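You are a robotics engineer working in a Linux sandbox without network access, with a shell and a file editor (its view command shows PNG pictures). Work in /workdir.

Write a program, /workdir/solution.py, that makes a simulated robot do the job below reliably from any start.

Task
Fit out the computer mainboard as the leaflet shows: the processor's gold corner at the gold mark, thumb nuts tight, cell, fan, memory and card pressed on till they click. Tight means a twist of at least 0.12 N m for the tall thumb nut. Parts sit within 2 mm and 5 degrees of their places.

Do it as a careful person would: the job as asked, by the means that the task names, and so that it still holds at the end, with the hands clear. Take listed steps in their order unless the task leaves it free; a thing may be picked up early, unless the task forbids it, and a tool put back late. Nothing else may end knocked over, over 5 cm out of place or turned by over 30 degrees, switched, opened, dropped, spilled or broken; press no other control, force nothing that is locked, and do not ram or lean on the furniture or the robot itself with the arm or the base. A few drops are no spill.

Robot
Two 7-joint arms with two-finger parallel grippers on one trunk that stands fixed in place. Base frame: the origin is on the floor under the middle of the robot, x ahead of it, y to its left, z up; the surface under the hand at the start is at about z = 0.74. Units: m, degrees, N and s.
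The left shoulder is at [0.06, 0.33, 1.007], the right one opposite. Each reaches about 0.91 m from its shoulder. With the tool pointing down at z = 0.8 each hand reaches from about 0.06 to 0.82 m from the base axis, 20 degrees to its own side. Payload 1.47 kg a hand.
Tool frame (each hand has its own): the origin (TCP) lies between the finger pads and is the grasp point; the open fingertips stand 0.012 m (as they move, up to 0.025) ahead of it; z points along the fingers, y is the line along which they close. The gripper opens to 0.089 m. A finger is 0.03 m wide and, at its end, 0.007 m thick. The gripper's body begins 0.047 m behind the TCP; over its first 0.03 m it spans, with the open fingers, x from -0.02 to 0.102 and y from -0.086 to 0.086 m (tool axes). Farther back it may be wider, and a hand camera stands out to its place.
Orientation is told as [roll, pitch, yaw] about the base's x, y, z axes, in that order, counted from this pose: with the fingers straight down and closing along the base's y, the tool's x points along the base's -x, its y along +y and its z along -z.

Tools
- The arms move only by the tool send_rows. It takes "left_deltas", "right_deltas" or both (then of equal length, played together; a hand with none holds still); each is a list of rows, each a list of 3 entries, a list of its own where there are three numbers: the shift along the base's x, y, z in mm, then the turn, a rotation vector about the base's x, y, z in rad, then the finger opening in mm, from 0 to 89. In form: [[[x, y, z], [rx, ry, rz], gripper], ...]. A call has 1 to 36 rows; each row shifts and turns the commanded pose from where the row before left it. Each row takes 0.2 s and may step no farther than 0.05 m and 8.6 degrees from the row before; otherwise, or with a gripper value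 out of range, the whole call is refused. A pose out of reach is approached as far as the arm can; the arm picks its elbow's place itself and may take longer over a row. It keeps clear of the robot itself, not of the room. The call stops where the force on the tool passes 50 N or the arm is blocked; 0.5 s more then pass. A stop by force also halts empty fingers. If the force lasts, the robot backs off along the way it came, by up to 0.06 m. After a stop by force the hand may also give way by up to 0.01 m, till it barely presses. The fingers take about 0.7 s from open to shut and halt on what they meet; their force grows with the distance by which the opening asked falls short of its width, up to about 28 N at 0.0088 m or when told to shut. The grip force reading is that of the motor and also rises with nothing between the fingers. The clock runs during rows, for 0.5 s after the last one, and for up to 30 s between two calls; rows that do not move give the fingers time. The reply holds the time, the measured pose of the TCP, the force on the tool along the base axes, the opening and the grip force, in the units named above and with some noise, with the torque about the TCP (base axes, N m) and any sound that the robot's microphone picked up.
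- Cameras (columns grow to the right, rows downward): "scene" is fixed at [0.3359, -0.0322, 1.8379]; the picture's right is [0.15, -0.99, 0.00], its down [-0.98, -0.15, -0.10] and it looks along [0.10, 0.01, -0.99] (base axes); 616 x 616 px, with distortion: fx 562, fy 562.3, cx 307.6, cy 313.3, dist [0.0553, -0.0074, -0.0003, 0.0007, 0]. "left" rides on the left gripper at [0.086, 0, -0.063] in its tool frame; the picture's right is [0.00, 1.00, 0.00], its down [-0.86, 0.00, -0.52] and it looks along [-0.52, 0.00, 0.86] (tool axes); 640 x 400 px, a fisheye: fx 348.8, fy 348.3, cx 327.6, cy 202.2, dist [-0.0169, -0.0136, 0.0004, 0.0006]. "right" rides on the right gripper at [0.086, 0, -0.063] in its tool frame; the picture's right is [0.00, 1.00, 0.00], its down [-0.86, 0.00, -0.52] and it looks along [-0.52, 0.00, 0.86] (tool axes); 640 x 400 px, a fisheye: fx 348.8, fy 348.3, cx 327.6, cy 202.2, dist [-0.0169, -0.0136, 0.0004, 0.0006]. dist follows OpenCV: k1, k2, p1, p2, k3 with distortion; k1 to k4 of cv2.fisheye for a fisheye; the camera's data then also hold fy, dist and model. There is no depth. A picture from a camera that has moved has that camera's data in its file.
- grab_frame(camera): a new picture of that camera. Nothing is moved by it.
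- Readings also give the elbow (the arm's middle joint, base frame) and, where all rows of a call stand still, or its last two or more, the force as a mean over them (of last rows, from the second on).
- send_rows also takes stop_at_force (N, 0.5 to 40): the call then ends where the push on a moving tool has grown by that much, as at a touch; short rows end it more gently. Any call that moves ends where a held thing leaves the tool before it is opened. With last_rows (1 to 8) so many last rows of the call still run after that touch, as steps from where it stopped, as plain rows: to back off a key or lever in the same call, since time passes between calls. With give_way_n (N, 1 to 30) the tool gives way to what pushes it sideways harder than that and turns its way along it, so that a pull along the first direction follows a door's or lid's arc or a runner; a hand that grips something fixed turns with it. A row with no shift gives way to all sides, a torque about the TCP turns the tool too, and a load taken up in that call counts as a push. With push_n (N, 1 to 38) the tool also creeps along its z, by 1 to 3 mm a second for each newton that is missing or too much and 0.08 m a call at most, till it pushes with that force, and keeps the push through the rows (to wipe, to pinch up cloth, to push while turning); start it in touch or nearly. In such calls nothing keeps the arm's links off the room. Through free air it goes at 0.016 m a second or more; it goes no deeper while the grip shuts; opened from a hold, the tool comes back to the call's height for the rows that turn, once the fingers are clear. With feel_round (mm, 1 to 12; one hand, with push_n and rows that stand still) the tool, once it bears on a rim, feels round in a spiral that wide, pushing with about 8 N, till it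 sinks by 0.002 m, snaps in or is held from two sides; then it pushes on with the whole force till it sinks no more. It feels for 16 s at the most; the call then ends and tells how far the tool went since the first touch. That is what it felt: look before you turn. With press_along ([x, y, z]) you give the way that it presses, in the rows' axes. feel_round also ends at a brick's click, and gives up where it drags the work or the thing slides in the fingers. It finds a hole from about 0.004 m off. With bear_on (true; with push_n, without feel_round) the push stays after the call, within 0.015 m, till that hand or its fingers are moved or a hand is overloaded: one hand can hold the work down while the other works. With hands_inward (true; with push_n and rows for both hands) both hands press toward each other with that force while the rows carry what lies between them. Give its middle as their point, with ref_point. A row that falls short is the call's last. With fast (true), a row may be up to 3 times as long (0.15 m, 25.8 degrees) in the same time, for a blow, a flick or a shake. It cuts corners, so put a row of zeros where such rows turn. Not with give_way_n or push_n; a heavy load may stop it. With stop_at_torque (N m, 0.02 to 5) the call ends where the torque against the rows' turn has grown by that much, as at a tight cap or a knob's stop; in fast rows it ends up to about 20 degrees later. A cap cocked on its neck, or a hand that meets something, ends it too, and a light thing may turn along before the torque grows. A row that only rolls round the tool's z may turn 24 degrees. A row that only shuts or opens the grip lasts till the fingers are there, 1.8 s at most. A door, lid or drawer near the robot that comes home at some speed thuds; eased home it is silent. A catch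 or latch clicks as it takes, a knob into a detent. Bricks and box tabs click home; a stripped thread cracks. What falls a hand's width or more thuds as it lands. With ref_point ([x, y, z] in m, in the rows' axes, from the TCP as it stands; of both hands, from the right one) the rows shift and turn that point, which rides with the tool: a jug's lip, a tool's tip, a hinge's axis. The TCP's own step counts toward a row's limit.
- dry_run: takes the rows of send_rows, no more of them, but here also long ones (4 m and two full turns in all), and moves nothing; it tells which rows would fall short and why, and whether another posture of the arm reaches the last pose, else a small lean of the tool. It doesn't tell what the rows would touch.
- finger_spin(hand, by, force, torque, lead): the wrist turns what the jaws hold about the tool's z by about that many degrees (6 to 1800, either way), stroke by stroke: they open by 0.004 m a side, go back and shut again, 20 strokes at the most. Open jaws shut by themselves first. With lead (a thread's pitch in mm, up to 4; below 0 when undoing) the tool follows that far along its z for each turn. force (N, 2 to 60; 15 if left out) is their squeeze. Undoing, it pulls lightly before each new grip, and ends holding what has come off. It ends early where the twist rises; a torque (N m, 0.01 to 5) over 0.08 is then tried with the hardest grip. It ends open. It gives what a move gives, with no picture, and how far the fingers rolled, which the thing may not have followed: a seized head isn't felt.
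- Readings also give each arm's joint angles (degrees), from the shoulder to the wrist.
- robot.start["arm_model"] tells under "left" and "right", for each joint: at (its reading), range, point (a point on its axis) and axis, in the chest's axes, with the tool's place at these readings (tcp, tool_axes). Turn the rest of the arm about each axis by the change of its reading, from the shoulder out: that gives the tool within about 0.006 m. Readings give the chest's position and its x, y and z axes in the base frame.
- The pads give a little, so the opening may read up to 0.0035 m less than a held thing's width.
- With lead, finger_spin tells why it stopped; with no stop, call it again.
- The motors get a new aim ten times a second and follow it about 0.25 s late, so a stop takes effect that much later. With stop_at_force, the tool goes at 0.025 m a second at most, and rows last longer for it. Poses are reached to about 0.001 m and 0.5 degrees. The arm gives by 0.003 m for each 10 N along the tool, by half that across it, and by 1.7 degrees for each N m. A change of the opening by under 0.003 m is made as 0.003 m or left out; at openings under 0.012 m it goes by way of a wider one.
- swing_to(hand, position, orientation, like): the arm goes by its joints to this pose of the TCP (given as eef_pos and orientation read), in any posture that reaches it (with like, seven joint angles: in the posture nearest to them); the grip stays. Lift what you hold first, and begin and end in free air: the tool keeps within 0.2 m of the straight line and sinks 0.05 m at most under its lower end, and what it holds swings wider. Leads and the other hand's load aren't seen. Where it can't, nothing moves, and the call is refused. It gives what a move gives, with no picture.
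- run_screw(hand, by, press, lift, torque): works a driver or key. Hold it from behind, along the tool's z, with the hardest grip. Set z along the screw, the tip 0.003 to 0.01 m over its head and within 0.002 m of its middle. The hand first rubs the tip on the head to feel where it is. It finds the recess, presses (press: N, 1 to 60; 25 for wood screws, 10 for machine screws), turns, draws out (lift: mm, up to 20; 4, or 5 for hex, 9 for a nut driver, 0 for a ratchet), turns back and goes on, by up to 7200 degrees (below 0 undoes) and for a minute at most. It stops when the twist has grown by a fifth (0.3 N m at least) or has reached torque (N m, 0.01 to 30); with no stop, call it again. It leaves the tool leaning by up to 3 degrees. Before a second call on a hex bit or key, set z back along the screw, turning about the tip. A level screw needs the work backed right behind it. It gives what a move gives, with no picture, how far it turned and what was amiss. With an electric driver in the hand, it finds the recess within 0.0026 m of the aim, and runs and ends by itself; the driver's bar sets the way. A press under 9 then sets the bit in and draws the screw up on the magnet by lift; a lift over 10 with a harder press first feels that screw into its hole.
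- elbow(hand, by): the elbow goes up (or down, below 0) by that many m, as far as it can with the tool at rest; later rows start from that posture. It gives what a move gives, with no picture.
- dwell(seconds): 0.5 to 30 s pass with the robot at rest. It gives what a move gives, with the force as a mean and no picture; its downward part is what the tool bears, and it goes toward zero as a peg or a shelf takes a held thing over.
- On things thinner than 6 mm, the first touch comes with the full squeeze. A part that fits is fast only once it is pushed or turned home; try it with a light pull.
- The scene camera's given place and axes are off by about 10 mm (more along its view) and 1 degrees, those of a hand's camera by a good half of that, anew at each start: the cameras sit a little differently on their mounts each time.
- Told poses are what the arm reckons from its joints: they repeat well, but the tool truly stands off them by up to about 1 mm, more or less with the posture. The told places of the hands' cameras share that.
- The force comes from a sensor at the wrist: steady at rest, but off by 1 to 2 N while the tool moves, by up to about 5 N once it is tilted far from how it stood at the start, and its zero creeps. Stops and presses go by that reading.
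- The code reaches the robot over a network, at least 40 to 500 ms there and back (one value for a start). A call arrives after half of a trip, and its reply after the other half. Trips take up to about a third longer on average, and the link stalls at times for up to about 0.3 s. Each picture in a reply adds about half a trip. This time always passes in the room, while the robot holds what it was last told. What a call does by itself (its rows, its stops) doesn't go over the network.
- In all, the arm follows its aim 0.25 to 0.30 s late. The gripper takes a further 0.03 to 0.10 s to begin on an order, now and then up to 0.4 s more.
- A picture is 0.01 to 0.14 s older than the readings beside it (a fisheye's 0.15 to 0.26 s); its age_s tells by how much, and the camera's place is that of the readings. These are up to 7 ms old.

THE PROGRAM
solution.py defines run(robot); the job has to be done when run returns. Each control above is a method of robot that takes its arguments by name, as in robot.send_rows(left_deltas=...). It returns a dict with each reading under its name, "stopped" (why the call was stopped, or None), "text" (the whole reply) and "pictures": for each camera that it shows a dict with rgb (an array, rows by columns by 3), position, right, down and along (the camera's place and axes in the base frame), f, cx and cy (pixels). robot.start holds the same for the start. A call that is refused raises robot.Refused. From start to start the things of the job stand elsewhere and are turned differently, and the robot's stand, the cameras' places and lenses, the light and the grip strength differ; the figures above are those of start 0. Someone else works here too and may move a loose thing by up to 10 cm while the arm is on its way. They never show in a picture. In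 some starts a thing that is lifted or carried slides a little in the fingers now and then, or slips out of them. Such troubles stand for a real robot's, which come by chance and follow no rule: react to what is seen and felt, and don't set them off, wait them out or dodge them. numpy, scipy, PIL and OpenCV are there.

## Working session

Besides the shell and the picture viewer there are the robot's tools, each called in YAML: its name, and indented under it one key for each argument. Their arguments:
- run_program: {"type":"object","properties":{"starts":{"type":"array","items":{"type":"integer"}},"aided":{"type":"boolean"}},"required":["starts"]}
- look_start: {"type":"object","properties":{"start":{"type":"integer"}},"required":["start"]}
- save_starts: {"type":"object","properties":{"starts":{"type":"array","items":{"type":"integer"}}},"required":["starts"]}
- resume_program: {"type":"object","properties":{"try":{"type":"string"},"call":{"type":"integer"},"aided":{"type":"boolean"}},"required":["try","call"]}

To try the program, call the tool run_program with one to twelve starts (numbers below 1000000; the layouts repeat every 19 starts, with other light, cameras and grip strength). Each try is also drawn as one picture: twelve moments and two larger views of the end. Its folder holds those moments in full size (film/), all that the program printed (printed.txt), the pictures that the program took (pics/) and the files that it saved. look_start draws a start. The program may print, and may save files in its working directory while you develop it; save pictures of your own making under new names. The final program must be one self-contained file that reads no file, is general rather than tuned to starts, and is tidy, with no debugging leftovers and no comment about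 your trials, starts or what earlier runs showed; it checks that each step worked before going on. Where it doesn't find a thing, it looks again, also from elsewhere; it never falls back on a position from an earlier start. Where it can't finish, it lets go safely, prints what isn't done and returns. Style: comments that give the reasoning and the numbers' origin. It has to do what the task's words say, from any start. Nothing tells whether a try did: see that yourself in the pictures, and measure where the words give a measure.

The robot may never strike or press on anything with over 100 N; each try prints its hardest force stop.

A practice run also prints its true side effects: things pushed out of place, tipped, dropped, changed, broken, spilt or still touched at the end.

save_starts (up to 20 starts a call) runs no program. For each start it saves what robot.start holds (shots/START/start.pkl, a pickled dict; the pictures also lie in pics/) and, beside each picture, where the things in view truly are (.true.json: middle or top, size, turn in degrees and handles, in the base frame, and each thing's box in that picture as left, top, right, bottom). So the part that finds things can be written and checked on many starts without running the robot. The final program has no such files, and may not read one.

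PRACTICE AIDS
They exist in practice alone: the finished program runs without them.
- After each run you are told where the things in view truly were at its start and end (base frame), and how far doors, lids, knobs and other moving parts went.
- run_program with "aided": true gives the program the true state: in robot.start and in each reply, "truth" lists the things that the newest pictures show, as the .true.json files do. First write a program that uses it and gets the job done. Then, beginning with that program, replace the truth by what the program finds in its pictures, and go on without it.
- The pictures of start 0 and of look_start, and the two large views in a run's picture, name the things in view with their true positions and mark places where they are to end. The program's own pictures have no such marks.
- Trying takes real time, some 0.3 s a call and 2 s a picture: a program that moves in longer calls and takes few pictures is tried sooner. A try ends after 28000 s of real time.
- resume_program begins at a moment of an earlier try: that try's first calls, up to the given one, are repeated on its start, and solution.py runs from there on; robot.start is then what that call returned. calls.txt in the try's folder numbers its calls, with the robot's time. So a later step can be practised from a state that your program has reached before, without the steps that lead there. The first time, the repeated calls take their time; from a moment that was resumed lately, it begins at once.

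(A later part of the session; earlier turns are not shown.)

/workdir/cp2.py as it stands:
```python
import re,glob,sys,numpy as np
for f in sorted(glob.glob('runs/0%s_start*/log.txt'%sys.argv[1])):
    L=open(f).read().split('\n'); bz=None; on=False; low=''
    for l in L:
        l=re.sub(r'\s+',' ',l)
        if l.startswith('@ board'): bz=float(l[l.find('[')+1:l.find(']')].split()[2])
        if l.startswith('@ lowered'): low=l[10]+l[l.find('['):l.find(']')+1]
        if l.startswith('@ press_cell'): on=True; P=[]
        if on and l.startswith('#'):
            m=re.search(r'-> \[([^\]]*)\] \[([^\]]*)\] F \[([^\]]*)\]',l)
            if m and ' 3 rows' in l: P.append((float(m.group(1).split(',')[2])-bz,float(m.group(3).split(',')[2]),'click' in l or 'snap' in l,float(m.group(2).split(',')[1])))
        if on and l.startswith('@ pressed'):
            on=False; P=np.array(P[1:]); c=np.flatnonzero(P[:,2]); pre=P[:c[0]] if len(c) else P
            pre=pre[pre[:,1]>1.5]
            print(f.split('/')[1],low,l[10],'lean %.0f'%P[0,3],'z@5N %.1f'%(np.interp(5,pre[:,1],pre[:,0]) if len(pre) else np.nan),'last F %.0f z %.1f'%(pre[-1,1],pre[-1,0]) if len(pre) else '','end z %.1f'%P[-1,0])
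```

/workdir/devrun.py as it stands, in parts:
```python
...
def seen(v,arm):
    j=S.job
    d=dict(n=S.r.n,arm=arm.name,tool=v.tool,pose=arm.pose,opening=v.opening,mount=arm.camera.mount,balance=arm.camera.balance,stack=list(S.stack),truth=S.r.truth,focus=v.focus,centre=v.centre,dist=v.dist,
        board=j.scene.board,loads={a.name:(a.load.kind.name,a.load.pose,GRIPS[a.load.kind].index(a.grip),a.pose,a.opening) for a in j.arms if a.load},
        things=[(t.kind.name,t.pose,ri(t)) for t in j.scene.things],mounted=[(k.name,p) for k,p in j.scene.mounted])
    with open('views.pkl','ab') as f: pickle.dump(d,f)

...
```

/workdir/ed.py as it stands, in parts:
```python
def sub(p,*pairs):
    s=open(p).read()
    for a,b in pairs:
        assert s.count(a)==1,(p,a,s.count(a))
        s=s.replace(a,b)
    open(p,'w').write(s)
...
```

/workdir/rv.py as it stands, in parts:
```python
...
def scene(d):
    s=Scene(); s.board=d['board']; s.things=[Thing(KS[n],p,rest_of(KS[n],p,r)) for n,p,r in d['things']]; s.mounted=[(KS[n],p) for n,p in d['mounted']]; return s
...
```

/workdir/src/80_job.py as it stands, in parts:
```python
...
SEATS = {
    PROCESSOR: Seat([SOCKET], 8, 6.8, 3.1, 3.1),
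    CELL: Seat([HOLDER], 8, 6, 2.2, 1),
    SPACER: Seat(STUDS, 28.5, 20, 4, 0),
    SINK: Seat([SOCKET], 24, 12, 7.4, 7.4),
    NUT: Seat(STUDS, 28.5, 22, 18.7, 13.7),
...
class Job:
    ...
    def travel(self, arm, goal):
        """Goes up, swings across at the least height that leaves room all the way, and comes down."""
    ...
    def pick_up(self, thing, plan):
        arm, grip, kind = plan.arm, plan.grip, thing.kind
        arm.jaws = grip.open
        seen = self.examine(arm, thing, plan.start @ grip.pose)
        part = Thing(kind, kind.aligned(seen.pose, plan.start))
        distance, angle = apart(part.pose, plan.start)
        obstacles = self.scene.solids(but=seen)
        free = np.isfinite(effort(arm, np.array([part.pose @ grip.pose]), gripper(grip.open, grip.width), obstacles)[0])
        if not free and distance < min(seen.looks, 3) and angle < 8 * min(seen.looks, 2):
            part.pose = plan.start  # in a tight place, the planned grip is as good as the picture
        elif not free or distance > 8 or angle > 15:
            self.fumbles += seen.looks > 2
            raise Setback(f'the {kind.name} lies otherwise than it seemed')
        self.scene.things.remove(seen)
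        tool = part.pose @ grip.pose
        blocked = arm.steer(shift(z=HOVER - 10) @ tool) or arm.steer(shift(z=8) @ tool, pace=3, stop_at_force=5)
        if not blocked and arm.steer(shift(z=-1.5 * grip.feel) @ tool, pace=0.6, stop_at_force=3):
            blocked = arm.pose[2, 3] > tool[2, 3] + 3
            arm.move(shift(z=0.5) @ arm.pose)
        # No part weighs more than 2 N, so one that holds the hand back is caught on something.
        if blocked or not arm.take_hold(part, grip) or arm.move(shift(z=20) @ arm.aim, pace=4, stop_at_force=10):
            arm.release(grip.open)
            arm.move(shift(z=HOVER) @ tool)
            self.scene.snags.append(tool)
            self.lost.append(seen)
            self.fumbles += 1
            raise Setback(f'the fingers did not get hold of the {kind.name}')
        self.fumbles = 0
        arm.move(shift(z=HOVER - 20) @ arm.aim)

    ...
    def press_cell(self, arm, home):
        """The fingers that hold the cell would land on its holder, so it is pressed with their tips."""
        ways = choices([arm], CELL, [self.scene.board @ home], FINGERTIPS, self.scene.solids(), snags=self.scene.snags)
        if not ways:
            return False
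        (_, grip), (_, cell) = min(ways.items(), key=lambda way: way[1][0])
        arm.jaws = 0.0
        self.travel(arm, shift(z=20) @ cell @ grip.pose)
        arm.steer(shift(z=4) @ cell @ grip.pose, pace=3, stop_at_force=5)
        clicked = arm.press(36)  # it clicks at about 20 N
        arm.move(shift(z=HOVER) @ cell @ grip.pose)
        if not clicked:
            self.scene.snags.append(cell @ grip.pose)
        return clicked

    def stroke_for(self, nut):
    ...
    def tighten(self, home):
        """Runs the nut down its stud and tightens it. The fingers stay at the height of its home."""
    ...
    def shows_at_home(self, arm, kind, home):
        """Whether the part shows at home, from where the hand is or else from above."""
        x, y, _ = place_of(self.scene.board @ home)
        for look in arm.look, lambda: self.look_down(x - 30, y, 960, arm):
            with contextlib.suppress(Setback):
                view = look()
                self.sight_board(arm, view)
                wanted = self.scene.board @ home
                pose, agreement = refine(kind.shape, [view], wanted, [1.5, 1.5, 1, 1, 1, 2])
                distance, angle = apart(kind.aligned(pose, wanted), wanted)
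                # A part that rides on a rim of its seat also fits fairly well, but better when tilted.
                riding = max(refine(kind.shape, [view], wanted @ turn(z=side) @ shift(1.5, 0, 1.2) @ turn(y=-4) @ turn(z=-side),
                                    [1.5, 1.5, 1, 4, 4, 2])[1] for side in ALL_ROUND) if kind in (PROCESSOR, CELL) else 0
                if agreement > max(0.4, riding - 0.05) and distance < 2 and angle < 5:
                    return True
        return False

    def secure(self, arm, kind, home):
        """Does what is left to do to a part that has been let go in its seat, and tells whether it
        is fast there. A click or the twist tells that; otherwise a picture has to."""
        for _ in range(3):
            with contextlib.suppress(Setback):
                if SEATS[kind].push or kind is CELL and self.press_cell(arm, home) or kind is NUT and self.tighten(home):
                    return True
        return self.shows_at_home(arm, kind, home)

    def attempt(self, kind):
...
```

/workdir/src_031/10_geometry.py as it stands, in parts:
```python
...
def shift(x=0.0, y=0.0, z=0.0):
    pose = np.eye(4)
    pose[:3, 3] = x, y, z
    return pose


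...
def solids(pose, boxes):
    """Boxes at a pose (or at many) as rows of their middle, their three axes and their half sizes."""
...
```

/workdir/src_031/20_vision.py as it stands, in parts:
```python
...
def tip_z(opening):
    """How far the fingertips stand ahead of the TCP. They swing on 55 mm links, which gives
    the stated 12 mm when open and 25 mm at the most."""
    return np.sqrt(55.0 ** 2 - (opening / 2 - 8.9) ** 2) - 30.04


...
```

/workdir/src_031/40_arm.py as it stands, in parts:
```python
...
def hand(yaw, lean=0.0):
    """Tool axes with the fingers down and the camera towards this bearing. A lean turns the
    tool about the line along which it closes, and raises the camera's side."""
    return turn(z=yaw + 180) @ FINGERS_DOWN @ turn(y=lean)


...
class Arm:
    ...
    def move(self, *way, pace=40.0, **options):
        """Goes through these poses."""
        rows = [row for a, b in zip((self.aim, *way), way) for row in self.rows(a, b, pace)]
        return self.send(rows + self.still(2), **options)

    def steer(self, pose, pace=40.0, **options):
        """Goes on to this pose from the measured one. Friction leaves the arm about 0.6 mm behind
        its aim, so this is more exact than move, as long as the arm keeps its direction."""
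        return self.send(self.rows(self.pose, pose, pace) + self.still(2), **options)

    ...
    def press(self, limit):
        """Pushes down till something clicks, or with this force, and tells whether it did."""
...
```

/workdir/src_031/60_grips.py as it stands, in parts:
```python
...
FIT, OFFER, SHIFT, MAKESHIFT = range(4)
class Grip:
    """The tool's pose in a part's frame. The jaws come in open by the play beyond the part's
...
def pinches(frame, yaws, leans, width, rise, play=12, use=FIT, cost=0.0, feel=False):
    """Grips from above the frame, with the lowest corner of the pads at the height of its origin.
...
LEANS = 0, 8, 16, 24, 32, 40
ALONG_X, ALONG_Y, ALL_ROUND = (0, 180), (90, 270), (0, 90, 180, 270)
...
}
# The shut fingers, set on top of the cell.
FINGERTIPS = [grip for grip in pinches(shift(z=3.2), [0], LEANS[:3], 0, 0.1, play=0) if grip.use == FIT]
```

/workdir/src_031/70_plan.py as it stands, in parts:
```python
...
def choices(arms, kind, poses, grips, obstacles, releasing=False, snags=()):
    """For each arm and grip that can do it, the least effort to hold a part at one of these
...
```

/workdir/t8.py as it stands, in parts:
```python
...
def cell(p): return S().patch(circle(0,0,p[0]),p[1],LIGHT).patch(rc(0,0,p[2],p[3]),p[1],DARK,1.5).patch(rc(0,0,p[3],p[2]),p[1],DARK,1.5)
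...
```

```bash
cd /workdir; python3 cs.py '2[0-9]' | cut -c1-330; python3 cs.py '3[0-9]' | cut -c1-400
```

```text
021_start0 g0 z752.5 776.8/0.1 776.9/0.0 T[-0.3 0. 0.1] 
    g0 z745.6 769.8/0.1 769.5/0.5 T[ 0.5 0. -0.1] low T[-58.2 -41.8 3.2] PT homeT [-0.4 0.4 -0.1] tilt 0 yaw -168.0
021_start4 g0 z752.7 776.1/-0.4 776.2/-0.2 T[-0.6 0. -0.3] low T[-58. -42.4 3.1] PT homeT [-0. -0.3 0.1] tilt 0 yaw 22.0
022_start0 g0 z752.6 775.4/0.1 775.5/0.3 T[-0.1 0. -1.2] low T[-58.2 -41.9 3.8] PT homeT [-0.3 0.4 0. ] tilt 0 yaw 92.0
022_start10 g0 z752.6 775.0/0.0 775.2/0.1 T[-0.2 0. -0.8] low T[-58.4 -42.2 3.6] PT homeT [-0. 1. -0.1] tilt 0 yaw -48.0
022_start11 g0 z752.6 775.5/-0.1 775.6/0.2 T[-0.4 0. -1. ] low T[-58.2 -41.7 3.8] PT homeT [ 0. 0. -0.] tilt 0 yaw -165.0
022_start12 g0 z752.7 776.5/-0.2 776.5/-0.3 T[ 0.6 0. -0.1] low T[-57.5 -42.2 3.2] PT homeT [ 0.1 -0.6 -0. ] tilt 0 yaw -71.0
022_start13 g0 z752.7 776.0/-0.4 776.0/-0.3 T[-0.3 0. -0.4] low T[-58.7 -42.8 2.7] PT homeT [ 0.7 -0.4 0.1] tilt 0 yaw -118.0
022_start2 g0 z752.6 776.3/0.1 776.6/0.7 T[0. 0. 0.4] low T[-58.4 -42.1 2.7] PT homeT [ 0.8 -0.5 0.3] tilt 0 yaw -127.0
022_start3 g0 z752.9 776.5/-0.5 776.5/-0.5 T[-0. 0. -0.1] low T[-58. -42.4 2.3] PT homeT [ 0.3 -0.7 0.1] tilt 0 yaw -107.0
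022_start7 g0 z752.5 776.2/0.3 776.3/0.3 T[ 0.7 0. -0.8] low T[-57.9 -41.7 3.7] PT homeT [-0.5 -0.7 0.3] tilt 0 yaw -144.0
022_start8 g0 z752.4 776.1/0.4 776.1/0.3 T[ 0.1 0. -0.7] low T[-58.5 -42.5 3. ] PT homeT [ 0.3 -0.2 -0.1] tilt 0 yaw -111.0
023_start1 g0 z752.5 776.4/0.0 776.3/0.1 T[ 0.7 0. -0.9] 
    g4 z746.4 773.3/0.0 773.4/0.0 T[0.4 0. 0.2] t16(0.1) t16(0.0) [-0.2 0.1 2.3] low F[-57.4 -41.6 2.4] PT
024_start100 g0 z752.4 776.7/-0.1 776.7/-0.1 T[ 0.1 0. -0.5] DROP
024_start101 g0 z752.6 775.8/0.3 775.9/0.3 T[ 0.2 0. -0.7] DROP 
    g0 z744.5 769.1/0.5 769.5/1.1 T[0.1 0. 0.4] t12(0.1) t12(0.2) [ 1.3 -0.3 2.8] low F[-58.1 -41.9 2.2] PT
024_start104 g0 z752.4 776.3/0.4 776.3/0.3 T[ 0. 0. -0.5] t7(0.2) t7(0.2) [ 0.3 -0.2 0.5] low T[-58.3 -41.6 3.7] PT
024_start105 g0 z752.4 777.0/-0.2 777.0/-0.2 T[-1.1 0. -0.1] t3(0.2) t2(0.2) [-0.5 -0.6 -0. ] low T[-58.3 -42.1 3.1] PT
024_start108 g0 z752.5 775.8/-0.1 775.9/-0.3 T[ 0.3 0. -0.7] t7(0.4) t7(0.1) [1. 0.4 1. ] low T[-58.1 -42.5 3.4] PF PF PF homeF [ 5. -2.6 2. ] tilt 0 yaw -155.0 
    g0 z760.6 783.8/-0.1 784.8/0.6 T[-0.2 0. -0.1] t0(0.1) t0(0.2) [-0.6 -0.1 0.2] low T[-57.8 -41.6 2.7] PT
024_start109 g0 z752.4 775.7/-0.5 775.7/-0.4 T[-0.8 0. -0.8] DROP 
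    g0 z745.1 
    g4 z744.5 
    g4 z744.4 770.7/-0.3 771.2/1.0 T[-0.2 0. -0.4] t2(0.2) 
    g0 z761.5 784.2/-0.5 784.7/0.2 T[-0.3 0. 0.4] t4(0.6) t3(0.2) [ 0.4 -0.8 1.3] low F[-58.4 -41.8 2.3] PT
024_start110 g0 z752.5 777.6/0.4 777.6/0.4 T[0.2 0. 0.4] DROP 
    g0 z745.5 
    g4 z745.4 
    g0 z745.5 
    g4 z745.5 
    g0 z745.1 
    g0 z781. 
    g0 z784.8 
    g4 z785.7 
    g0 z785.2 
    g0 z791.9 
    g0 z745.3 770.5/0.1 770.5/0.1 T[0.8 0. 0. ] t2(0.5) t2(0.1) [-1.5 0.3 1.3] low F[-57.5 -41.2 2.4] PT
024_start111 g0 z752.7 776.3/0.2 776.3/0.1 T[ 0.2 0. -0.1] t5(0.4) t5(0.2) [0.9 0.1 1.1] low T[-58.7 -42.1 3.1] PT
024_start112 g0 z752.6 776.1/-0.5 776.2/-0.6 T[-0.1 0. -0.2] DROP 
    g4 z743.4 
    g0 z742.2 
    g4 z743.3 767.1/0.7 769.2/3.4 F  
    g4 z743.6 
    g0 z742.2 
    g0 z742.5 
    g4 z743.1 
    g4 z742.9 767.1/-0.2 767.1/-0.3 T[-1.2 0. -0.4] t1(0.2) t1(0.0) [ 0.7 -0. 0.7] low T[-57.7 -42.1 2.7] PT
024_start113 g0 z752.5 776.7/0.3 776.7/0.4 T[-0.4 0. -0. ] t2(0.3) t2(0.1) [-0.7 -0.3 0.9] low T[-57.8 -42.4 3.2] PT
024_start96 g0 z752.5 775.7/0.3 775.7/0.0 T[-0.6 0. -0.6] t2(0.1) t2(0.1) [-0.6 -0.6 0.9] low T[-58.3 -41.6 3.4] PT
024_start97 g0 z752.6 
    g0 z752.6 777.3/0.1 777.5/0.1 T[-0.5 0. 0.3] 
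    g0 z772.4 
    g0 z780.2 
    g0 z787.9 
    g0 z786.6 
    g0 z784.1 806.0/0.4 806.0/0.2 F  
    g0 z773.4 
    g0 z777.8 
    g4 z780. 
    g0 z778.1 
    g4 z772.7 
    g0 z781.7 
    g0 z771.2 
    g0 z780.2 
    g0 z783.9
025_start109 g0 z752.5 777.0/-0.1 776.2/-0.1 T[-0.8 0. -0.6] DROP 
    g18 z745.6 769.0/-0.1 769.2/0.2 T[-0. 0. -0.4] t109(102.1) 894.9/0.2 895.0/0.1 T[-0.8 0. -0.1] 
    g0 z742.5 766.5/-0.2 767.0/-0.3 T[-1. 0. 0.6] t7(0.4) t6(0.2) [-0.7 1.3 0.3] low T[-57.9 -41.7 3.2] PT
025_start111 g0 z752.7 776.3/0.4 776.3/0.2 T[-0.5 0. -0.1] DROP 
    g0 z745.7 
    g6 z748.3 771.7/0.4 772.0/0.4 T[ 0. 0. -0.1] t13(0.1) t13(0.1) [ 0.3 -0.3 2.9] low F[-58. -41.7 2.7] PT
025_start113 g0 z752.5 776.3/0.3 776.4/0.1 T[ 0.4 0. -0.4] DROP 
    g0 z759.9 783.7/-0.1 785.4/3.7 T[-0.3 0. 2. ] t0(0.2) t0(0.2) [ 0.1 -1.4 1.5] low F[-58.6 -42. 1.7] PT
025_start97 g0 z752.4 777.1/-0.3 777.2/-0.1 T[-0.4 0. 0.2] DROP 
    g0 z757.9 784.7/0.2 784.8/0.4 F  
    g0 z757.9 784.7/0.3 785.0/0.8 F  
    g0 z757.9 784.5/0.3 784.9/0.2 F  
    g0 z757.9 784.9/-0.1 785.0/0.2 F  
    g0 z757.9 784.6/-0.1 784.7/0.5 F  
    g0 z757.9 784.8/-0.2 785.3/0.0 F  
    g0 z757.9 782.4/0.4 784.8/3.8 F  
    g0 z757.9 784.7/0.5 785.0/0.1 F  
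    g0 z757.9 784.5/0.0 784.7/0.7 F 
026_start191 g0 z752.7 775.7/-0.4 775.7/-0.2 T[-0.1 0. -1. ] t3(0.2) t3(0.1) [-0.3 -1.6 -0.2] low T[-58.1 -41.9 3.8] PT
026_start195 g0 z752.5 776.7/0.7 775.4/0.6 T[-0.3 0. -1.1] t2(0.3) t2(0.1) [-0.3 -0.2 0.3] low F[-57.9 -42.3 3.6] PT
026_start196 g0 z752.6 775.4/0.4 775.4/0.4 T[-0.3 0. -0.9] t2(0.0) t2(0.1) [ 0. -0.9 -0.1] low T[-58.1 -41.9 3.6] PT
026_start199 g0 z752.6 
    g0 z752.6 776.7/0.3 776.7/0.4 T[ 0. 0. -0.1] t1(0.1) t1(0.1) [-0.1 -0.3 0.6] low F[-57.8 -42. 2.5] PT
026_start200 g0 z752.4 776.5/0.0 776.5/-0.1 T[-0.5 0. 0. ] t5(0.2) t5(0.5) [-0.2 0.9 0.9] low F[-58.6 -42. 3. ] PT
026_start204 g0 z752.3 776.2/0.2 776.2/0.2 T[ 0. 0. -0.3] t4(0.0) t4(0.0) [-0.7 -1.1 0.1] low T[-58.7 -41.9 3.3] PT
026_start205 g0 z752.7 776.0/0.2 776.0/0.1 T[ 0.1 0. -0.5] t6(0.1) t6(0.2) [-0.2 -0.5 0.5] low T[-58.9 -42.2 3.3] PT
026_start206 g0 z752.6
026_start207 g0 z752.6 775.8/0.3 775.8/0.2 T[ 0.3 0. -0.1] t3(0.1) t3(0.2) [1.1 0.3 0.9] low T[-58.5 -42.4 2.6] PT
026_start208 g0 z752.5 776.5/0.6 776.5/0.8 T[0.5 0. 0.2]
027_start195 g0 z752.5 774.7/0.6 774.7/0.5 T[-0.5 0. -1.9] t4(0.1) t5(0.2) [-0.2 -0.7 0.8] low T[-57.9 -42.6 4.1] PT
027_start199 g0 z752.6 775.3/0.2 774.5/0.2 T[ 0.1 0. -2.4] t2(0.2) t3(0.4) [0.8 0.1 0.6] low T[-58.1 -43.1 5.2] PT
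027_start206 g0 z752.6 775.3/0.7 775.3/0.9 T[-0.2 0. -1.5] t4(0.1) t4(0.3) [-0.2 1.7 1.3] low T[-58.4 -41.9 3.7] PT
027_start208 g0 z752.5 775.1/0.7 775.1/0.7 T[ 0.2 0. -1.6] t3(0.2) t3(0.3) [ 0.2 -0.6 0.9] low T[-58.2 -41.9 4.1] PF PT
028_start192 g0 z752.5 776.0/-0.1 776.0/-0.1 T[-0.1 0. -1.2] DROP 
    g42 z750.1 
    g12 z751.1 774.4/0.0 774.4/-0.1 T[-0.4 0. -1.9] t41(40.1) 
    g18 z741.6 
    g0 z741.5 765.1/0.1 765.6/0.0 T[ 0.2 0. -0.4] t0(0.4) t1(0.5) [-1. -0.7 0.9] low F[-58.2 -41.9 3.1] PT
028_start193 g0 z752.6 775.0/0.0 775.0/0.1 T[ 0.1 0. -2. ] DROP 
    g24 z751.6 772.4/0.1 772.5/0.2 T[ 0.1 0. -0.1] t39(40.0) 
    g0 z741.6 765.0/0.2 765.4/0.3 T[-0.6 0. -0.6] t0(0.2) t0(0.5) [-0.3 -0.3 0.1] low F[-58. -42.1 2.8] PT
028_start197 g0 z752.6 774.7/0.2 774.7/0.2 T[ 0.2 0. -2. ] DROP 
    g42 z750.9 
    g0 z745.6 768.5/1.2 768.9/3.0 T[ 0.7 0. -0.4] t2(0.1) t2(0.3) [-0.2 -1.1 0.7] low F[-58.7 -41.7 2.8] PT
028_start202 g0 z752.7 774.3/0.0 774.4/-0.1 T[-0.4 0. -2.3] DROP 
    g36 z753.3 773.1/0.0 773.0/0.0 T[-0.2 0. 0.5] t40(40.2) 
    g18 z741.7 
    g0 z741.6 764.6/0.2 764.9/1.9 F  
    g0 z741.6 764.8/1.5 765.1/2.3 T[ 0.3 0. -0.6] t7(0.2) t7(0.2) [0.2 2.4 1.7] low T[-56.8 -42.2 3.1] PT
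031_start228 g0 z752.7 774.3/0.1 774.3/0.3 T[ 0. 0. -1.8] t4(0.3) t4(0.0) [ 1. -1. -0.1] low T[-58. -42.1 4.6] PF PF PF homeF [2. 2. 1.8] tilt 10 yaw 112.0 
    g6 z760.5 782.1/0.7 784.5/4.1 T[-1.4 0. 0.5] t8(0.2) t8(6.7) [1.3 0. 1. ] low T[-57.9 -42.5 2.8] PT
031_start229 g0 z752.4 774.9/-0.1 775.0/-0.1 T[-0.1 0. -2. ] t4(0.3) t4(0.3) [ 0.4 -0.4 0.5] low T[-57.4 -42.2 4.5] PF PT
031_start230 g0 z752.6 775.3/-0.1 775.4/0.1 T[-0.2 0. -1.6] t4(0.2) t4(0.4) [0.3 0.1 1.2] low T[-58.4 -41.4 3.9] PF PF PT
031_start231 g0 z752.5 774.8/0.3 774.9/0.5 T[-0.3 0. -2.4] t3(0.2) t3(0.5) [-1. 0.1 0.4] low T[-58.3 -41.5 5.2] PF PF PF homeF [ 4.5 23.2 -1.3] tilt 0 yaw 168.0 
    g6 z758. 784.5/3.0 785.2/3.9 T[-0.7 0. 0.4] t11(0.2) t11(0.4) [-0.4 0.9 2.1] low F[-57.9 -41.6 1.9] PT
031_start232 g0 z752.7 775.7/-0.2 774.4/-0.2 T[-0. 0. -2.2] t3(0.1) t3(0.0) [ 0.1 -0. 0.9] low T[-57.8 -41.3 4.8] PT
031_start235 g0 z752.6 775.0/0.3 775.0/0.2 T[-0. 0. -1.8] t6(0.0) t6(0.1) [ 0.2 -0.4 0. ] low T[-57.3 -41.6 4. ] PF PF PF homeF [ 3.2 -3.2 2. ] tilt 0 yaw -140.0 
    g6 z761.1 785.3/0.3 786.2/1.9 T[ 0.3 0. -0.5] t3(0.2) t3(0.3) [ 0.3 -0.1 0.8] low F[-58.1 -42. 3.1] PT
031_start236 g0 z752.5 775.3/0.2 774.5/0.1 T[ 0.3 0. -2.4] t5(0.1) t5(0.1) [-0. -0.2 0.4] low T[-57.8 -41.6 4.9] PF PF homeT [-0.1 -0.2 -0.1] tilt 180 yaw 40.0
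031_start239 g0 z752.7 775.1/-0.5 775.2/-0.5 T[ 0. 0. -1.6] t5(0.2) t5(0.2) [-0.2 -0.7 0.7] low T[-57.5 -41.6 4. ] PT
031_start240 g0 z752.5 775.6/0.2 775.6/0.2 T[-0.1 0. -1.1] t2(0.1) t2(0.1) [-0.2 -0.1 -0.3] low T[-58. -42.1 3.3] PF PT
031_start241 g0 z752.8 774.9/0.7 774.7/0.8 T[ 0.4 0. -1.5] t1(0.0) t1(0.2) [ 0.2 -0.2 0.3] low T[-57.9 -42.1 4.3] PT
```

```bash
cd /workdir; python3 cp2.py '[12][0-9]'; python3 cp2.py '3[0-9]'; cat devrun.py
```

```text
021_start0 T[-58.2 -41.8 3.2] T lean 0 z@5N 30.1 last F 16 z 29.7 end z 28.7
021_start4 T[-58. -42.4 3.1] T lean -0 z@5N 29.7 last F 15 z 29.4 end z 28.3
022_start0 T[-58.2 -41.9 3.8] T lean 0 z@5N 30.0 last F 16 z 29.6 end z 28.4
022_start10 T[-58.4 -42.2 3.6] T lean 0 z@5N 29.4 last F 16 z 29.0 end z 28.1
022_start11 T[-58.2 -41.7 3.8] T lean -0 z@5N 29.8 last F 15 z 29.5 end z 28.6
022_start12 T[-57.5 -42.2 3.2] T lean -0 z@5N 29.8 last F 15 z 29.4 end z 28.4
022_start13 T[-58.7 -42.8 2.7] T lean 0 z@5N 29.1 last F 16 z 28.7 end z 27.6
022_start2 T[-58.4 -42.1 2.7] T lean 0 z@5N 29.0 last F 13 z 28.7 end z 27.7
022_start3 T[-58. -42.4 2.3] T lean 0 z@5N 29.1 last F 16 z 28.6 end z 27.8
022_start7 T[-57.9 -41.7 3.7] T lean 0 z@5N 30.4 last F 15 z 30.2 end z 29.0
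022_start8 T[-58.5 -42.5 3. ] T lean -0 z@5N 30.0 last F 14 z 29.5 end z 28.6
023_start1 F[-57.4 -41.6 2.4] T lean 0 z@5N 30.2 last F 14 z 30.0 end z 29.0
024_start101 F[-58.1 -41.9 2.2] T lean 0 z@5N 29.7 last F 16 z 29.1 end z 28.1
024_start104 T[-58.3 -41.6 3.7] T lean 0 z@5N 30.2 last F 14 z 29.8 end z 29.0
024_start105 T[-58.3 -42.1 3.1] T lean 0 z@5N 30.8 last F 16 z 30.3 end z 29.6
024_start108 T[-58.1 -42.5 3.4] F lean 0 z@5N 30.2 last F 40 z 29.2 end z 29.2
024_start108 T[-58.1 -42.5 3.4] F lean -0 z@5N 30.5 last F 37 z 29.5 end z 29.5
024_start108 T[-58.1 -42.5 3.4] F lean -0 z@5N 30.3 last F 36 z 29.3 end z 29.3
024_start108 T[-57.8 -41.6 2.7] T lean 0 z@5N 29.9 last F 13 z 29.7 end z 28.6
024_start109 F[-58.4 -41.8 2.3] T lean -0 z@5N 29.7 last F 13 z 29.4 end z 28.3
024_start110 F[-57.5 -41.2 2.4] T lean 0 z@5N 30.6 last F 15 z 30.2 end z 29.2
024_start111 T[-58.7 -42.1 3.1] T lean 0 z@5N 29.6 last F 12 z 29.2 end z 28.4
024_start112 T[-57.7 -42.1 2.7] T lean 0 z@5N 29.6 last F 15 z 29.1 end z 27.9
024_start113 T[-57.8 -42.4 3.2] T lean -0 z@5N 30.4 last F 17 z 30.0 end z 29.0
024_start96 T[-58.3 -41.6 3.4] T lean -0 z@5N 29.4 last F 14 z 29.0 end z 28.1
025_start109 T[-57.9 -41.7 3.2] T lean 0 z@5N 30.0 last F 13 z 29.7 end z 28.5
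025_start111 F[-58. -41.7 2.7] T lean 0 z@5N 30.2 last F 14 z 29.5 end z 28.4
025_start113 F[-58.6 -42. 1.7] T lean 0 z@5N 30.4 last F 12 z 30.2 end z 29.1
026_start191 T[-58.1 -41.9 3.8] T lean 8 z@5N 31.5 last F 10 z 31.1 end z 30.0
026_start195 F[-57.9 -42.3 3.6] T lean 8 z@5N 31.2 last F 15 z 30.1 end z 29.5
026_start196 T[-58.1 -41.9 3.6] T lean 8 z@5N 31.3 last F 19 z 30.2 end z 29.4
026_start199 F[-57.8 -42. 2.5] T lean 8 z@5N 31.3 last F 12 z 30.4 end z 29.7
026_start200 F[-58.6 -42. 3. ] T lean 8 z@5N 31.7 last F 18 z 30.5 end z 29.9
026_start204 T[-58.7 -41.9 3.3] T lean 8 z@5N 31.5 last F 13 z 30.6 end z 29.9
026_start205 T[-58.9 -42.2 3.3] T lean 8 z@5N 31.0 last F 11 z 30.5 end z 29.7
026_start207 T[-58.5 -42.4 2.6] T lean 8 z@5N 30.8 last F 15 z 29.9 end z 29.2
027_start195 T[-57.9 -42.6 4.1] T lean 8 z@5N 31.1 last F 14 z 30.1 end z 29.4
027_start199 T[-58.1 -43.1 5.2] T lean 8 z@5N 31.4 last F 11 z 30.7 end z 29.7
027_start206 T[-58.4 -41.9 3.7] T lean 8 z@5N 31.6 last F 14 z 30.5 end z 30.0
027_start208 T[-58.2 -41.9 4.1] F lean 8 z@5N 31.5 last F 38 z 30.1 end z 30.1
027_start208 T[-58.2 -41.9 4.1] T lean 8 z@5N 31.7 last F 12 z 30.6 end z 29.9
028_start192 F[-58.2 -41.9 3.1] T lean 8 z@5N 31.9 last F 14 z 30.9 end z 30.2
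028_start193 F[-58. -42.1 2.8] T lean 8 z@5N 31.3 last F 20 z 30.3 end z 29.5
028_start197 F[-58.7 -41.7 2.8] T lean 8 z@5N 31.0 last F 14 z 30.2 end z 29.6
028_start202 T[-56.8 -42.2 3.1] T lean 8 z@5N 31.3 last F 10 z 30.9 end z 29.9
031_start228 T[-58. -42.1 4.6] F lean 8 z@5N 31.7 last F 40 z 30.8 end z 30.8
031_start228 T[-58. -42.1 4.6] F lean 8 z@5N 30.8 last F 40 z 30.1 end z 30.1
031_start228 T[-58. -42.1 4.6] F lean 8 z@5N 31.5 last F 38 z 30.6 end z 30.6
031_start228 T[-57.9 -42.5 2.8] T lean 8 z@5N 30.5 last F 13 z 29.7 end z 29.0
031_start229 T[-57.4 -42.2 4.5] F lean 8 z@5N 32.2 last F 37 z 31.4 end z 31.4
031_start229 T[-57.4 -42.2 4.5] T lean 8 z@5N 31.7 last F 14 z 30.6 end z 30.0
031_start230 T[-58.4 -41.4 3.9] F lean 8 z@5N 31.4 last F 40 z 30.6 end z 30.6
031_start230 T[-58.4 -41.4 3.9] F lean 8 z@5N 32.1 last F 38 z 31.3 end z 31.3
031_start230 T[-58.4 -41.4 3.9] T lean 8 z@5N 31.5 last F 15 z 30.6 end z 29.8
031_start231 T[-58.3 -41.5 5.2] F lean 8 z@5N 28.2 last F 39 z 28.1 end z 28.1
031_start231 T[-58.3 -41.5 5.2] F lean 8 z@5N 31.1 last F 37 z 30.7 end z 30.7
031_start231 T[-58.3 -41.5 5.2] F lean 8 z@5N 30.4 last F 40 z 28.2 end z 28.2
031_start231 F[-57.9 -41.6 1.9] T lean 8 z@5N 32.3 last F 14 z 31.6 end z 30.6
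031_start232 T[-57.8 -41.3 4.8] T lean 8 z@5N 31.6 last F 12 z 30.7 end z 29.8
031_start235 T[-57.3 -41.6 4. ] F lean 8 z@5N 31.1 last F 37 z 30.6 end z 30.6
031_start235 T[-57.3 -41.6 4. ] F lean 8 z@5N 32.0 last F 40 z 31.5 end z 31.5
031_start235 T[-57.3 -41.6 4. ] F lean 8 z@5N 31.2 last F 40 z 30.5 end z 30.5
031_start235 F[-58.1 -42. 3.1] T lean 8 z@5N 31.7 last F 12 z 31.0 end z 30.0
031_start236 T[-57.8 -41.6 4.9] F lean 8 z@5N 31.8 last F 38 z 31.0 end z 31.0
031_start236 T[-57.8 -41.6 4.9] F lean 8 z@5N 32.0 last F 36 z 31.0 end z 31.0
031_start236 F[-18. 32.4 44.1] T lean 8 z@5N 32.4 last F 16 z 69.4 end z 68.6
031_start239 T[-57.5 -41.6 4. ] T lean 8 z@5N 31.5 last F 11 z 30.7 end z 30.2
031_start240 T[-58. -42.1 3.3] F lean 8 z@5N 31.3 last F 39 z 30.1 end z 30.1
031_start240 T[-58. -42.1 3.3] T lean 8 z@5N 31.2 last F 12 z 30.4 end z 29.5
031_start241 T[-57.9 -42.1 4.3] T lean 8 z@5N 30.8 last F 16 z 29.9 end z 29.3
"""Development wrapper: runs the concatenated sources with logging, and can let parts fall on purpose."""
import os
os.environ['OMP_NUM_THREADS']='1'; os.environ['OPENBLAS_NUM_THREADS']='1'
import glob,sys,types,pickle,time,traceback,functools,json
import numpy as np, cv2
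cv2.setNumThreads(1)
np.set_printoptions(precision=1,suppress=True,linewidth=200)
SRC=''.join(open(f).read() for f in sorted(glob.glob('/workdir/src/*.py')))
open('snapshot.py','w').write(SRC)
M=types.ModuleType('main'); sys.modules['main']=M; exec(compile(SRC,os.path.abspath('snapshot.py'),'exec'),M.__dict__)
from main import *
from rec import Rec,log
CFG=json.load(open('/workdir/inject.json'))
try: START=int(os.getcwd().split('start')[-1].split('_')[0])
except ValueError: START=0
RNG=np.random.default_rng(START+CFG.get('seed',0))
NAMES={PROCESSOR:'processor',CELL:'coin cell',SPACER:'nylon spacer',SINK:'finned heat sink',NUT:'tall thumb nut',FAN:'square fan',STICK:'memory stick',CARD:'network card'}
S=types.SimpleNamespace(r=None,job=None,last=None,stack=[],views=[],drop=None,tightened=0)
def ps(p): return '%s yaw %.1f tilt %.1f'%(place_of(p).round(1),yaw_of(p),tilt_of(p))
def tr(thing):
    T=[t for t in S.r.truth or [] if t['name']==NAMES.get(thing.kind)]
    if not T: return ''
    t=min(T,key=lambda t:norm(np.multiply(t['centre'],1000)-thing.middle))
    return ' TRUE-mid %s tilt %s yaw %s'%((np.multiply(t['centre'],1000)-thing.middle).round(1),t.get('tilt'),t.get('yaw'))
def ri(t): return (t.kind.rests+t.kind.fallen+t.kind.propped).index(t.rest)
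def ts(t): return 'None' if t is None else '%s %s share %.2f ev %.0f rest %d%s'%(t.kind.name,ps(t.pose),t.share,t.evidence,ri(t),'B'*t.rest.propped)+tr(t)
def gname(kind,g): return 'g%d(%s w%.0f c%.1f)'%(GRIPS[kind].index(g),'FOSM'[g.use],g.width,g.cost)
def wrap(owner,name,before=None,after=None):
    f=getattr(owner,name)
    @functools.wraps(f)
    def g(*a,**k):
        S.stack.append(name); t=time.process_time()
        try:
            if before: before(*a,**k)
            r=f(*a,**k)
        finally: S.stack.pop()
        S.cpu=time.process_time()-t
        if after: after(r,*a,**k)
        return r
    setattr(owner,name,g)
def keep(r,*a,**k): S.last=r
def seen(v,arm):
    j=S.job
    d=dict(n=S.r.n,arm=arm.name,tool=v.tool,pose=arm.pose,opening=v.opening,mount=arm.camera.mount,balance=arm.camera.balance,stack=list(S.stack),truth=S.r.truth,focus=v.focus,centre=v.centre,dist=v.dist,
        board=j.scene.board,loads={a.name:(a.load.kind.name,a.load.pose,GRIPS[a.load.kind].index(a.grip),a.pose,a.opening) for a in j.arms if a.load},
        things=[(t.kind.name,t.pose,ri(t)) for t in j.scene.things],mounted=[(k.name,p) for k,p in j.scene.mounted])
    with open('views.pkl','ab') as f: pickle.dump(d,f)

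# ---- staged mishaps
swing=Arm.swing
def dropping_swing(arm,joints):
    if arm.load and S.drop is not None and 'put_down' not in S.stack:
        goal=arm.chain.forward(joints[None])[0][0]
        if S.drop[0]=='any' or norm(goal[:2,3]-S.job.scene.board[:2,3])<130:
            part=S.drop[1]; S.drop=None; kind=arm.load.kind
            if swing(arm,arm.joints+part*(joints-arm.joints)):
                on=(unit((place_of(goal)-place_of(arm.pose))*[1,1,0])*8*(part<0.9)).tolist()
                log('@ DROP',kind.name,'at',place_of(inv(S.job.scene.board)@arm.held.pose))
                S.r.send_rows(**{arm.name+'_deltas':[[on,[0,0,0],arm.jaws]]+[[on,[0,0,0],min(arm.grip.width+20,88)]]*4})
                arm.aim=shift(*np.multiply(on,5))@arm.aim
                arm.send(arm.still(4))
    return swing(arm,joints)
Arm.swing=dropping_swing
pick=Job.pick_up
def pick_and_drop(j,thing,plan):
    pick(j,thing,plan); arm=plan.arm; mode=CFG.get('stage',{}).get(thing.kind.name)
    if 'stage_n' in CFG:
        S.stage=CFG['stage_n']>0 and not plan.handover and plan.final; CFG['stage_n']-=S.stage
    if not mode or not S.stage: return
    S.stage=False; a=RNG.uniform(0,2*np.pi)
    if mode[0]=='lift':
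        off=RNG.uniform(*mode[1:3]); arm.move(shift(off*np.cos(a),off*np.sin(a),-HOVER+mode[3])@arm.aim,pace=10)
    else:
        spot=free_spots(j.scene,None)[int(RNG.integers(0,6))]; tool=hand(0,mode[1])
        tool=shift(*spot-apply(tool@arm.load.pose,thing.kind.middle))@tool
        low=min(heights(arm.solids_at(tool))[0]); tool=shift(z=TABLE_Z+2-low)@tool
        j.travel(arm,shift(z=30)@tool); arm.move(tool,pace=5)
    log('@ DROP',thing.kind.name,'at',place_of(arm.held.pose))
    S.r.send_rows(**{arm.name+'_deltas':[[[0,0,0],[0,0,0],min(arm.grip.width+24,88)]]*4+[[[0,0,10],[0,0,0],min(arm.grip.width+24,88)]]*4})
    arm.aim=shift(z=40)@arm.aim; arm.send(arm.still(4))
Job.pick_up=pick_and_drop
fit=Job.fit
def fit_or_skip(j,kind):
    S.stage=True
    p=CFG.get('p',0); p=p.get(kind.name,p.get('*',0)) if isinstance(p,dict) else p
    S.drop=(('board',RNG.uniform(0.45,1)) if RNG.random()<CFG.get('board',0.7) else ('any',RNG.uniform(0.1,0.7))) if RNG.random()<p else None
    try: fit(j,kind)
    except Unfinished as e:
        if not CFG.get('skip'): raise
        log('@ GIVEUP',kind.name,e); j.withdraw(); j.free[kind].pop(); j.lost.clear(); j.doubted=[]
        for t in j.scene.loose(kind)[len(j.free[kind]):]:
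            t.kind=copy.copy(kind); j.scene.things.remove(t); t.kind=kind; j.scene.mounted.append((kind,inv(j.scene.board)@t.pose))
Job.fit=fit_or_skip
if 'order' in CFG:
    def work(j):
        for arm in reversed(j.arms): j.calibrate(arm)
        j.survey(SURVEY)
        for name,count in CFG['order'][START%len(CFG['order'])]:
            kind=[k for k in SEATS if k.name==name][0]; j.board_views=j.look_over_board()
            for _ in range(count): j.fit(kind)
    Job.work=work
tighten=Job.tighten
def some_tighten(j,home):
    if S.tightened>=CFG.get('tighten',99): return True
    r=tighten(j,home); S.tightened+=bool(r); return r
Job.tighten=some_tighten

wrap(M,'adjust',after=keep); wrap(Arm,'look',after=seen)
wrap(M,'polish',after=lambda r,c,*a:log('@ polish',ps(r[0]),'%.2f'%r[1],place_of(inv(STATED_MOUNT)@c.mount)))
wrap(Job,'touch_table',after=lambda r,*a:log('@ table %.2f'%r))
wrap(Job,'calibrate',before=lambda j,a:log('@ calibrate',a.name))
wrap(Job,'note',after=lambda r,j,t:log('@ note',r,ts(t)) if t else None)
wrap(Job,'find',after=lambda r,j,k,*a:log('@ find',k.name,r,'%.0fs'%S.cpu) if not r or S.cpu>10 else None)
wrap(Job,'find_on_board',after=lambda r,j,k:log('@ find_on_board',k.name,r,'%.0fs'%S.cpu))
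wrap(Job,'look_over_board')
wrap(Job,'survey',before=lambda j,p:log('@ survey',len(p)))
wrap(Job,'seek',before=lambda j,t:log('@ seek',t.kind.name,t.middle))
def chosen(r,j,kind):
    t,p=r; kind=t.kind
    if p is None: return log('@ PLAN NUDGE',ts(t),'%.0fs'%S.cpu)
    log('@ PLAN',kind.name,t.middle,p.arm.name,gname(kind,p.grip),'> '+gname(kind,p.handover[0]) if p.handover else '','' if p.final else 'STAGE','cost %.1f'%p.cost,'to',place_of(inv(j.scene.board)@p.goal),'%.0fs'%S.cpu,time.strftime('%H:%M:%S'))
wrap(Job,'choose',after=chosen)
wrap(Job,'examine',after=lambda r,j,a,t,h:log('@ examine',ts(r),'moved',r.middle-t.middle,'%.0fs'%S.cpu))
wrap(Job,'sight_board',after=lambda r,j,a,v:log('@ board',ps(j.scene.board),'%.2f of %d'%(share(S.last[1]),S.last[1][0][0]),S.last[0]))
def before_load(j,a,*v): S.before=a.load.pose
def after_load(r,j,a,*v):
    pads=shift(z=tip_z(a.grip.width)-4); d=inv(pads)@a.load.pose@inv(S.before)@pads
    n,m=matches(v[0],a.load.kind.shape,inv(a.camera.mount)@a.load.pose)
    log('@ load%d'%len(v),place_of(d),np.degrees(turn_between(np.eye(4),d)),'%d/%d'%(m,n),'foot',ps(inv(j.scene.board)@a.held.pose),tr(a.held))
wrap(Job,'sight_load',before=before_load,after=after_load)
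wrap(Arm,'take_hold',after=lambda r,a,t,g:log('@ hold',r,'%.1f of %.1f'%(a.opening,g.width),place_of(a.load.pose@g.pose) if r else ''))
def foot(a): return ps(inv(S.job.scene.board)@a.held.pose) if a.load else ''
wrap(Arm,'press',before=lambda a,l:log('@ press from',foot(a)),after=lambda r,a,l:log('@ pressed',r,foot(a)))
wrap(Arm,'release',before=lambda a,o:log('@ release',foot(a)))
wrap(Arm,'steer',after=lambda r,a,p,**k:log('@ lowered',r,foot(a)) if 'insert' in S.stack and k.get('stop_at_force') else None)
wrap(Job,'stroke_for',after=lambda r,j,n:log('@ stroke',r[0].name,gname(NUT,r[1]),len(r[2])))
wrap(Job,'shows_at_home',after=lambda r,j,a,k,p:log('@ IN PLACE',k.name,r,S.last[0],'%d/%d'%tuple(S.last[1][0][::-1]),tr(Thing(k,j.scene.board@p))))
wrap(Job,'attempt',after=lambda r,j,k:log('@ DONE',k.name) if r else None)
wrap(Job,'tighten',after=lambda r,*a:log('@ tightened',r))
M.ATTEMPTS+=CFG.get('stage_n',0)
M.print=lambda *a:log('@ PRINT',*a)
for n in ('pick_up','hand_over','put_down','insert','press_cell','tighten','show_load','nudge'): wrap(Job,n,before=lambda *a,n=n:log('@',n))
def told(e,*a): Exception.__init__(e,*a); log('@ setback',*a)
Setback.__init__=told
init=Job.__init__
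def new(j,robot): S.job=j; init(j,robot)
Job.__init__=new
def run(robot):
    S.r=Rec(robot); t=time.time(); pickle.dump({k:v for k,v in robot.start.items() if k!='pictures'},open('start.pkl','wb'))
    try: M.run(S.r)
    except Exception: log('@ CRASH',traceback.format_exc()); print(traceback.format_exc()[-600:])
    log('@ END left:',{k.name:len(f) for k,f in S.job.free.items() if f},'calls',S.r.n,'%.0f s wall, %.0f s cpu'%(time.time()-t,time.process_time()),'%d MB'%(__import__('resource').getrusage(0).ru_maxrss/1024))
```

```bash
cd /workdir; python3 - <<'E'
from ed import sub
sub('src/60_grips.py',
('''# The shut fingers, set on top of the cell.
FINGERTIPS = [grip for grip in pinches(shift(z=3.2), [0], LEANS[:3], 0, 0.1, play=0) if grip.use == FIT]''',
'''# The shut fingers, set flat on top of the cell. Only where the arm's reach demands it do they lean
# and press with an edge, since that can flip the cell.
FINGERTIPS = [Grip(shift(z=3.2) @ hand(0, lean) @ shift(15 * (lean > 0), 0, -tip_z(0)), 0, 0, FIT, lean, False) for lean in LEANS[:3]]'''))
sub('src/80_job.py',
('''        if not blocked and arm.steer(shift(z=-1.5 * grip.feel) @ tool, pace=0.6, stop_at_force=3):
''','''        # Round the cell's pedestal there is nothing to touch. Fingertips that reached below its foot
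        # would later land on its holder's rim, and the cell would drop in from too high.
        deeper = 0.3 if kind is CELL and not seen.rest.flat else 1.5 * grip.feel
        if not blocked and arm.steer(shift(z=-deeper) @ tool, pace=0.6, stop_at_force=3):
'''),
('''        """The fingers that hold the cell would land on its holder, so it is pressed with their tips."""
        ways = choices([arm], CELL, [self.scene.board @ home], FINGERTIPS, self.scene.solids(), snags=self.scene.snags)
        if not ways:
            return False
        (_, grip), (_, cell) = min(ways.items(), key=lambda way: way[1][0])
        arm.jaws = 0.0
        self.travel(arm, shift(z=20) @ cell @ grip.pose)
        arm.steer(shift(z=4) @ cell @ grip.pose, pace=3, stop_at_force=5)
        clicked = arm.press(36)  # it clicks at about 20 N
        arm.move(shift(z=HOVER) @ cell @ grip.pose)
        if not clicked:
            self.scene.snags.append(cell @ grip.pose)
        return clicked
''','''        """The fingers that hold the cell land on its holder, so it is pressed with their tips
        afterwards. Tells whether it has clicked."""
        ways = choices([arm], CELL, [self.scene.board @ home], FINGERTIPS, self.scene.solids())
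        if not ways:
            return False
        (_, grip), (_, cell) = min(ways.items(), key=lambda way: way[1][0])
        arm.jaws, clicks = 0.0, arm.clicks
        with contextlib.suppress(Setback):
            self.travel(arm, shift(z=20) @ cell @ grip.pose)
            arm.steer(shift(z=4) @ cell @ grip.pose, pace=3, stop_at_force=5)
            arm.press(27)  # it clicks at about 20 N
            arm.move(shift(z=HOVER) @ cell @ grip.pose)
        return arm.clicks > clicks
'''),
('''                                    [1.5, 1.5, 1, 4, 4, 2])[1] for side in ALL_ROUND) if kind in (PROCESSOR, CELL) else 0''',
'''                                    [1.5, 1.5, 1, 4, 4, 2])[1] for side in ALL_ROUND) if kind is PROCESSOR else 0'''),
('''                # A part that rides on a rim of its seat also fits fairly well, but better when tilted.''',
'''                # A processor that rides on its socket's rim also fits fairly well, but better when tilted.'''),
('''        for _ in range(3):
            with contextlib.suppress(Setback):
                if SEATS[kind].push or kind is CELL and self.press_cell(arm, home) or kind is NUT and self.tighten(home):
                    return True
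        return self.shows_at_home(arm, kind, home)
''','''        if kind is CELL:
            return self.press_cell(arm, home)
        for _ in range(3 if kind is NUT else 0):
            with contextlib.suppress(Setback):
                if self.tighten(home):
                    return True
        return bool(SEATS[kind].push) or self.shows_at_home(arm, kind, home)
'''))
E
for s in 228 229 239 240; do echo == $s; n=$(G='^@' ./lg 31_$s | grep -n 'hold False' | head -1 | cut -d: -f1); G='^@' W=200 ./lg 31_$s $((n-4)) $((n+10)); done
```

```text
== 228
@ DONE spacer
@ PLAN spacer [717.3 228.2 750.3] left g0(F w12 c0.0) cost 2.5 to [-55.5 -5.5 4.] 1s 13:27:29
@ pick_up
@ examine spacer [717.5 228.5 744.1] yaw 1.1 tilt 0.0 share 0.94 ev 68 rest 0 TRUE-mid [0.5 -0.5 -0.1] tilt 0 yaw -31.0 moved [0.2 0.2 -0.2] 0s
@ hold False 1.1 of 12.0 
@ release 
@ setback the fingers did not get hold of the spacer
@ PRINT the fingers did not get hold of the spacer; trying again
@ seek spacer [717.5 228.5 750.1]
@ note True spacer [656. 204.2 744.] yaw -0.5 tilt 0.0 share 0.95 ev 35 rest 1 TRUE-mid [0. -0.2 -0.] tilt 0 yaw -18.0
@ PLAN spacer [617.3 328. 750.1] left g0(F w12 c0.0) cost 3.5 to [-55.5 -5.5 4.] 1s 13:27:52
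@ pick_up
@ examine spacer [617.1 328.6 744.] yaw -0.5 tilt 0.0 share 0.96 ev 71 rest 0 TRUE-mid [0.9 -0.6 0.] tilt 0 yaw 126.0 moved [-0.2 0.6 -0.2] 0s
@ hold True 11.0 of 12.0 [-0.3 0. -0.7]
@ insert
== 229
@ DONE cell
@ PLAN spacer [467.7 217.8 745.9] left g0(F w12 c0.0) cost 0.3 to [19.5 -5.5 4.] 1s 13:25:06
@ pick_up
@ examine spacer [467.9 217.6 739.8] yaw -0.1 tilt 0.0 share 0.92 ev 66 rest 0 TRUE-mid [0.1 0.4 0.2] tilt 0 yaw -69.0 moved [0.2 -0.2 -0.] 0s
@ hold False 2.0 of 12.0 
@ release 
@ setback the fingers did not get hold of the spacer
@ PRINT the fingers did not get hold of the spacer; trying again
@ seek spacer [467.9 217.6 745.8]
@ note True spacer [500.6 138.4 740.] yaw 0.3 tilt 0.0 share 0.96 ev 71 rest 1 TRUE-mid [0.4 0.6 -0.] tilt 0 yaw -69.0
@ PLAN spacer [453. 44.5 746.5] left g0(F w12 c0.0) cost 0.3 to [19.5 -5.5 4.] 1s 13:25:30
@ pick_up
@ examine spacer [453. 43.8 740.] yaw 0.8 tilt 0.0 share 0.90 ev 64 rest 0 TRUE-mid [-0. 1.2 0.] tilt 0 yaw -147.0 moved [0. -0.7 -0.5] 0s
@ hold True 11.2 of 12.0 [0.5 0. -0.9]
@ insert
== 239
@ DONE spacer
@ PLAN spacer [472.1 70.8 746.2] right g0(F w12 c0.0) cost 0.5 to [19.5 69.5 4.] 0s 13:24:55
@ pick_up
@ examine spacer [471.9 70.7 740.1] yaw -0.3 tilt 0.0 share 0.88 ev 62 rest 0 TRUE-mid [0.1 0.3 -0.1] tilt 0 yaw -99.0 moved [-0.2 -0.1 -0.2] 0s
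@ hold False 2.0 of 12.0 
@ release 
@ setback the fingers did not get hold of the spacer
@ PRINT the fingers did not get hold of the spacer; trying again
@ seek spacer [471.9 70.7 746.1]
@ note True spacer [457.3 125.7 740.1] yaw -0.3 tilt 0.0 share 0.96 ev 70 rest 3B TRUE-mid [-0.3 0.3 -0.1] tilt 0 yaw -110.0
@ find_on_board spacer True 4s
@ PLAN spacer [763. 71.6 746.] left g6(F w12 c1.3) cost 3.7 to [19.5 69.5 4.] 1s 13:25:28
@ pick_up
@ examine spacer [762.8 71.4 739.9] yaw -0.2 tilt 0.0 share 0.91 ev 65 rest 0 TRUE-mid [0.2 -0.4 0.1] tilt 0 yaw -134.0 moved [-0.1 -0.3 -0.1] 0s
@ hold True 11.9 of 12.0 [-0.1 0. -0.8]
== 240
@ DONE cell
@ PLAN spacer [437.2 129.3 746.3] right g0(F w12 c0.0) cost 0.3 to [19.5 -5.5 4.] 1s 13:24:17
@ pick_up
@ examine spacer [437.7 129.9 740.] yaw 0.1 tilt 0.0 share 0.95 ev 70 rest 0 TRUE-mid [-0.7 -0.9 -0.] tilt 0 yaw 172.0 moved [0.5 0.7 -0.3] 0s
@ hold False 2.1 of 12.0 
@ release 
@ setback the fingers did not get hold of the spacer
@ PRINT the fingers did not get hold of the spacer; trying again
@ seek spacer [437.7 129.9 746.]
@ note True spacer [446.9 57.5 740.1] yaw -0.9 tilt 0.0 share 0.95 ev 69 rest 1 TRUE-mid [0.1 0.5 -0.1] tilt 0 yaw 174.0
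@ PLAN spacer [470. 185.2 746.2] right g0(F w12 c0.0) cost 0.3 to [19.5 -5.5 4.] 1s 13:24:44
@ pick_up
@ examine spacer [470.9 185.9 740.1] yaw 0.5 tilt 0.0 share 0.93 ev 67 rest 0 TRUE-mid [-0.9 -0.9 -0.1] tilt 0 yaw -65.0 moved [0.9 0.6 -0.1] 0s
@ hold True 11.5 of 12.0 [0.7 0. -0.3]
@ insert
```

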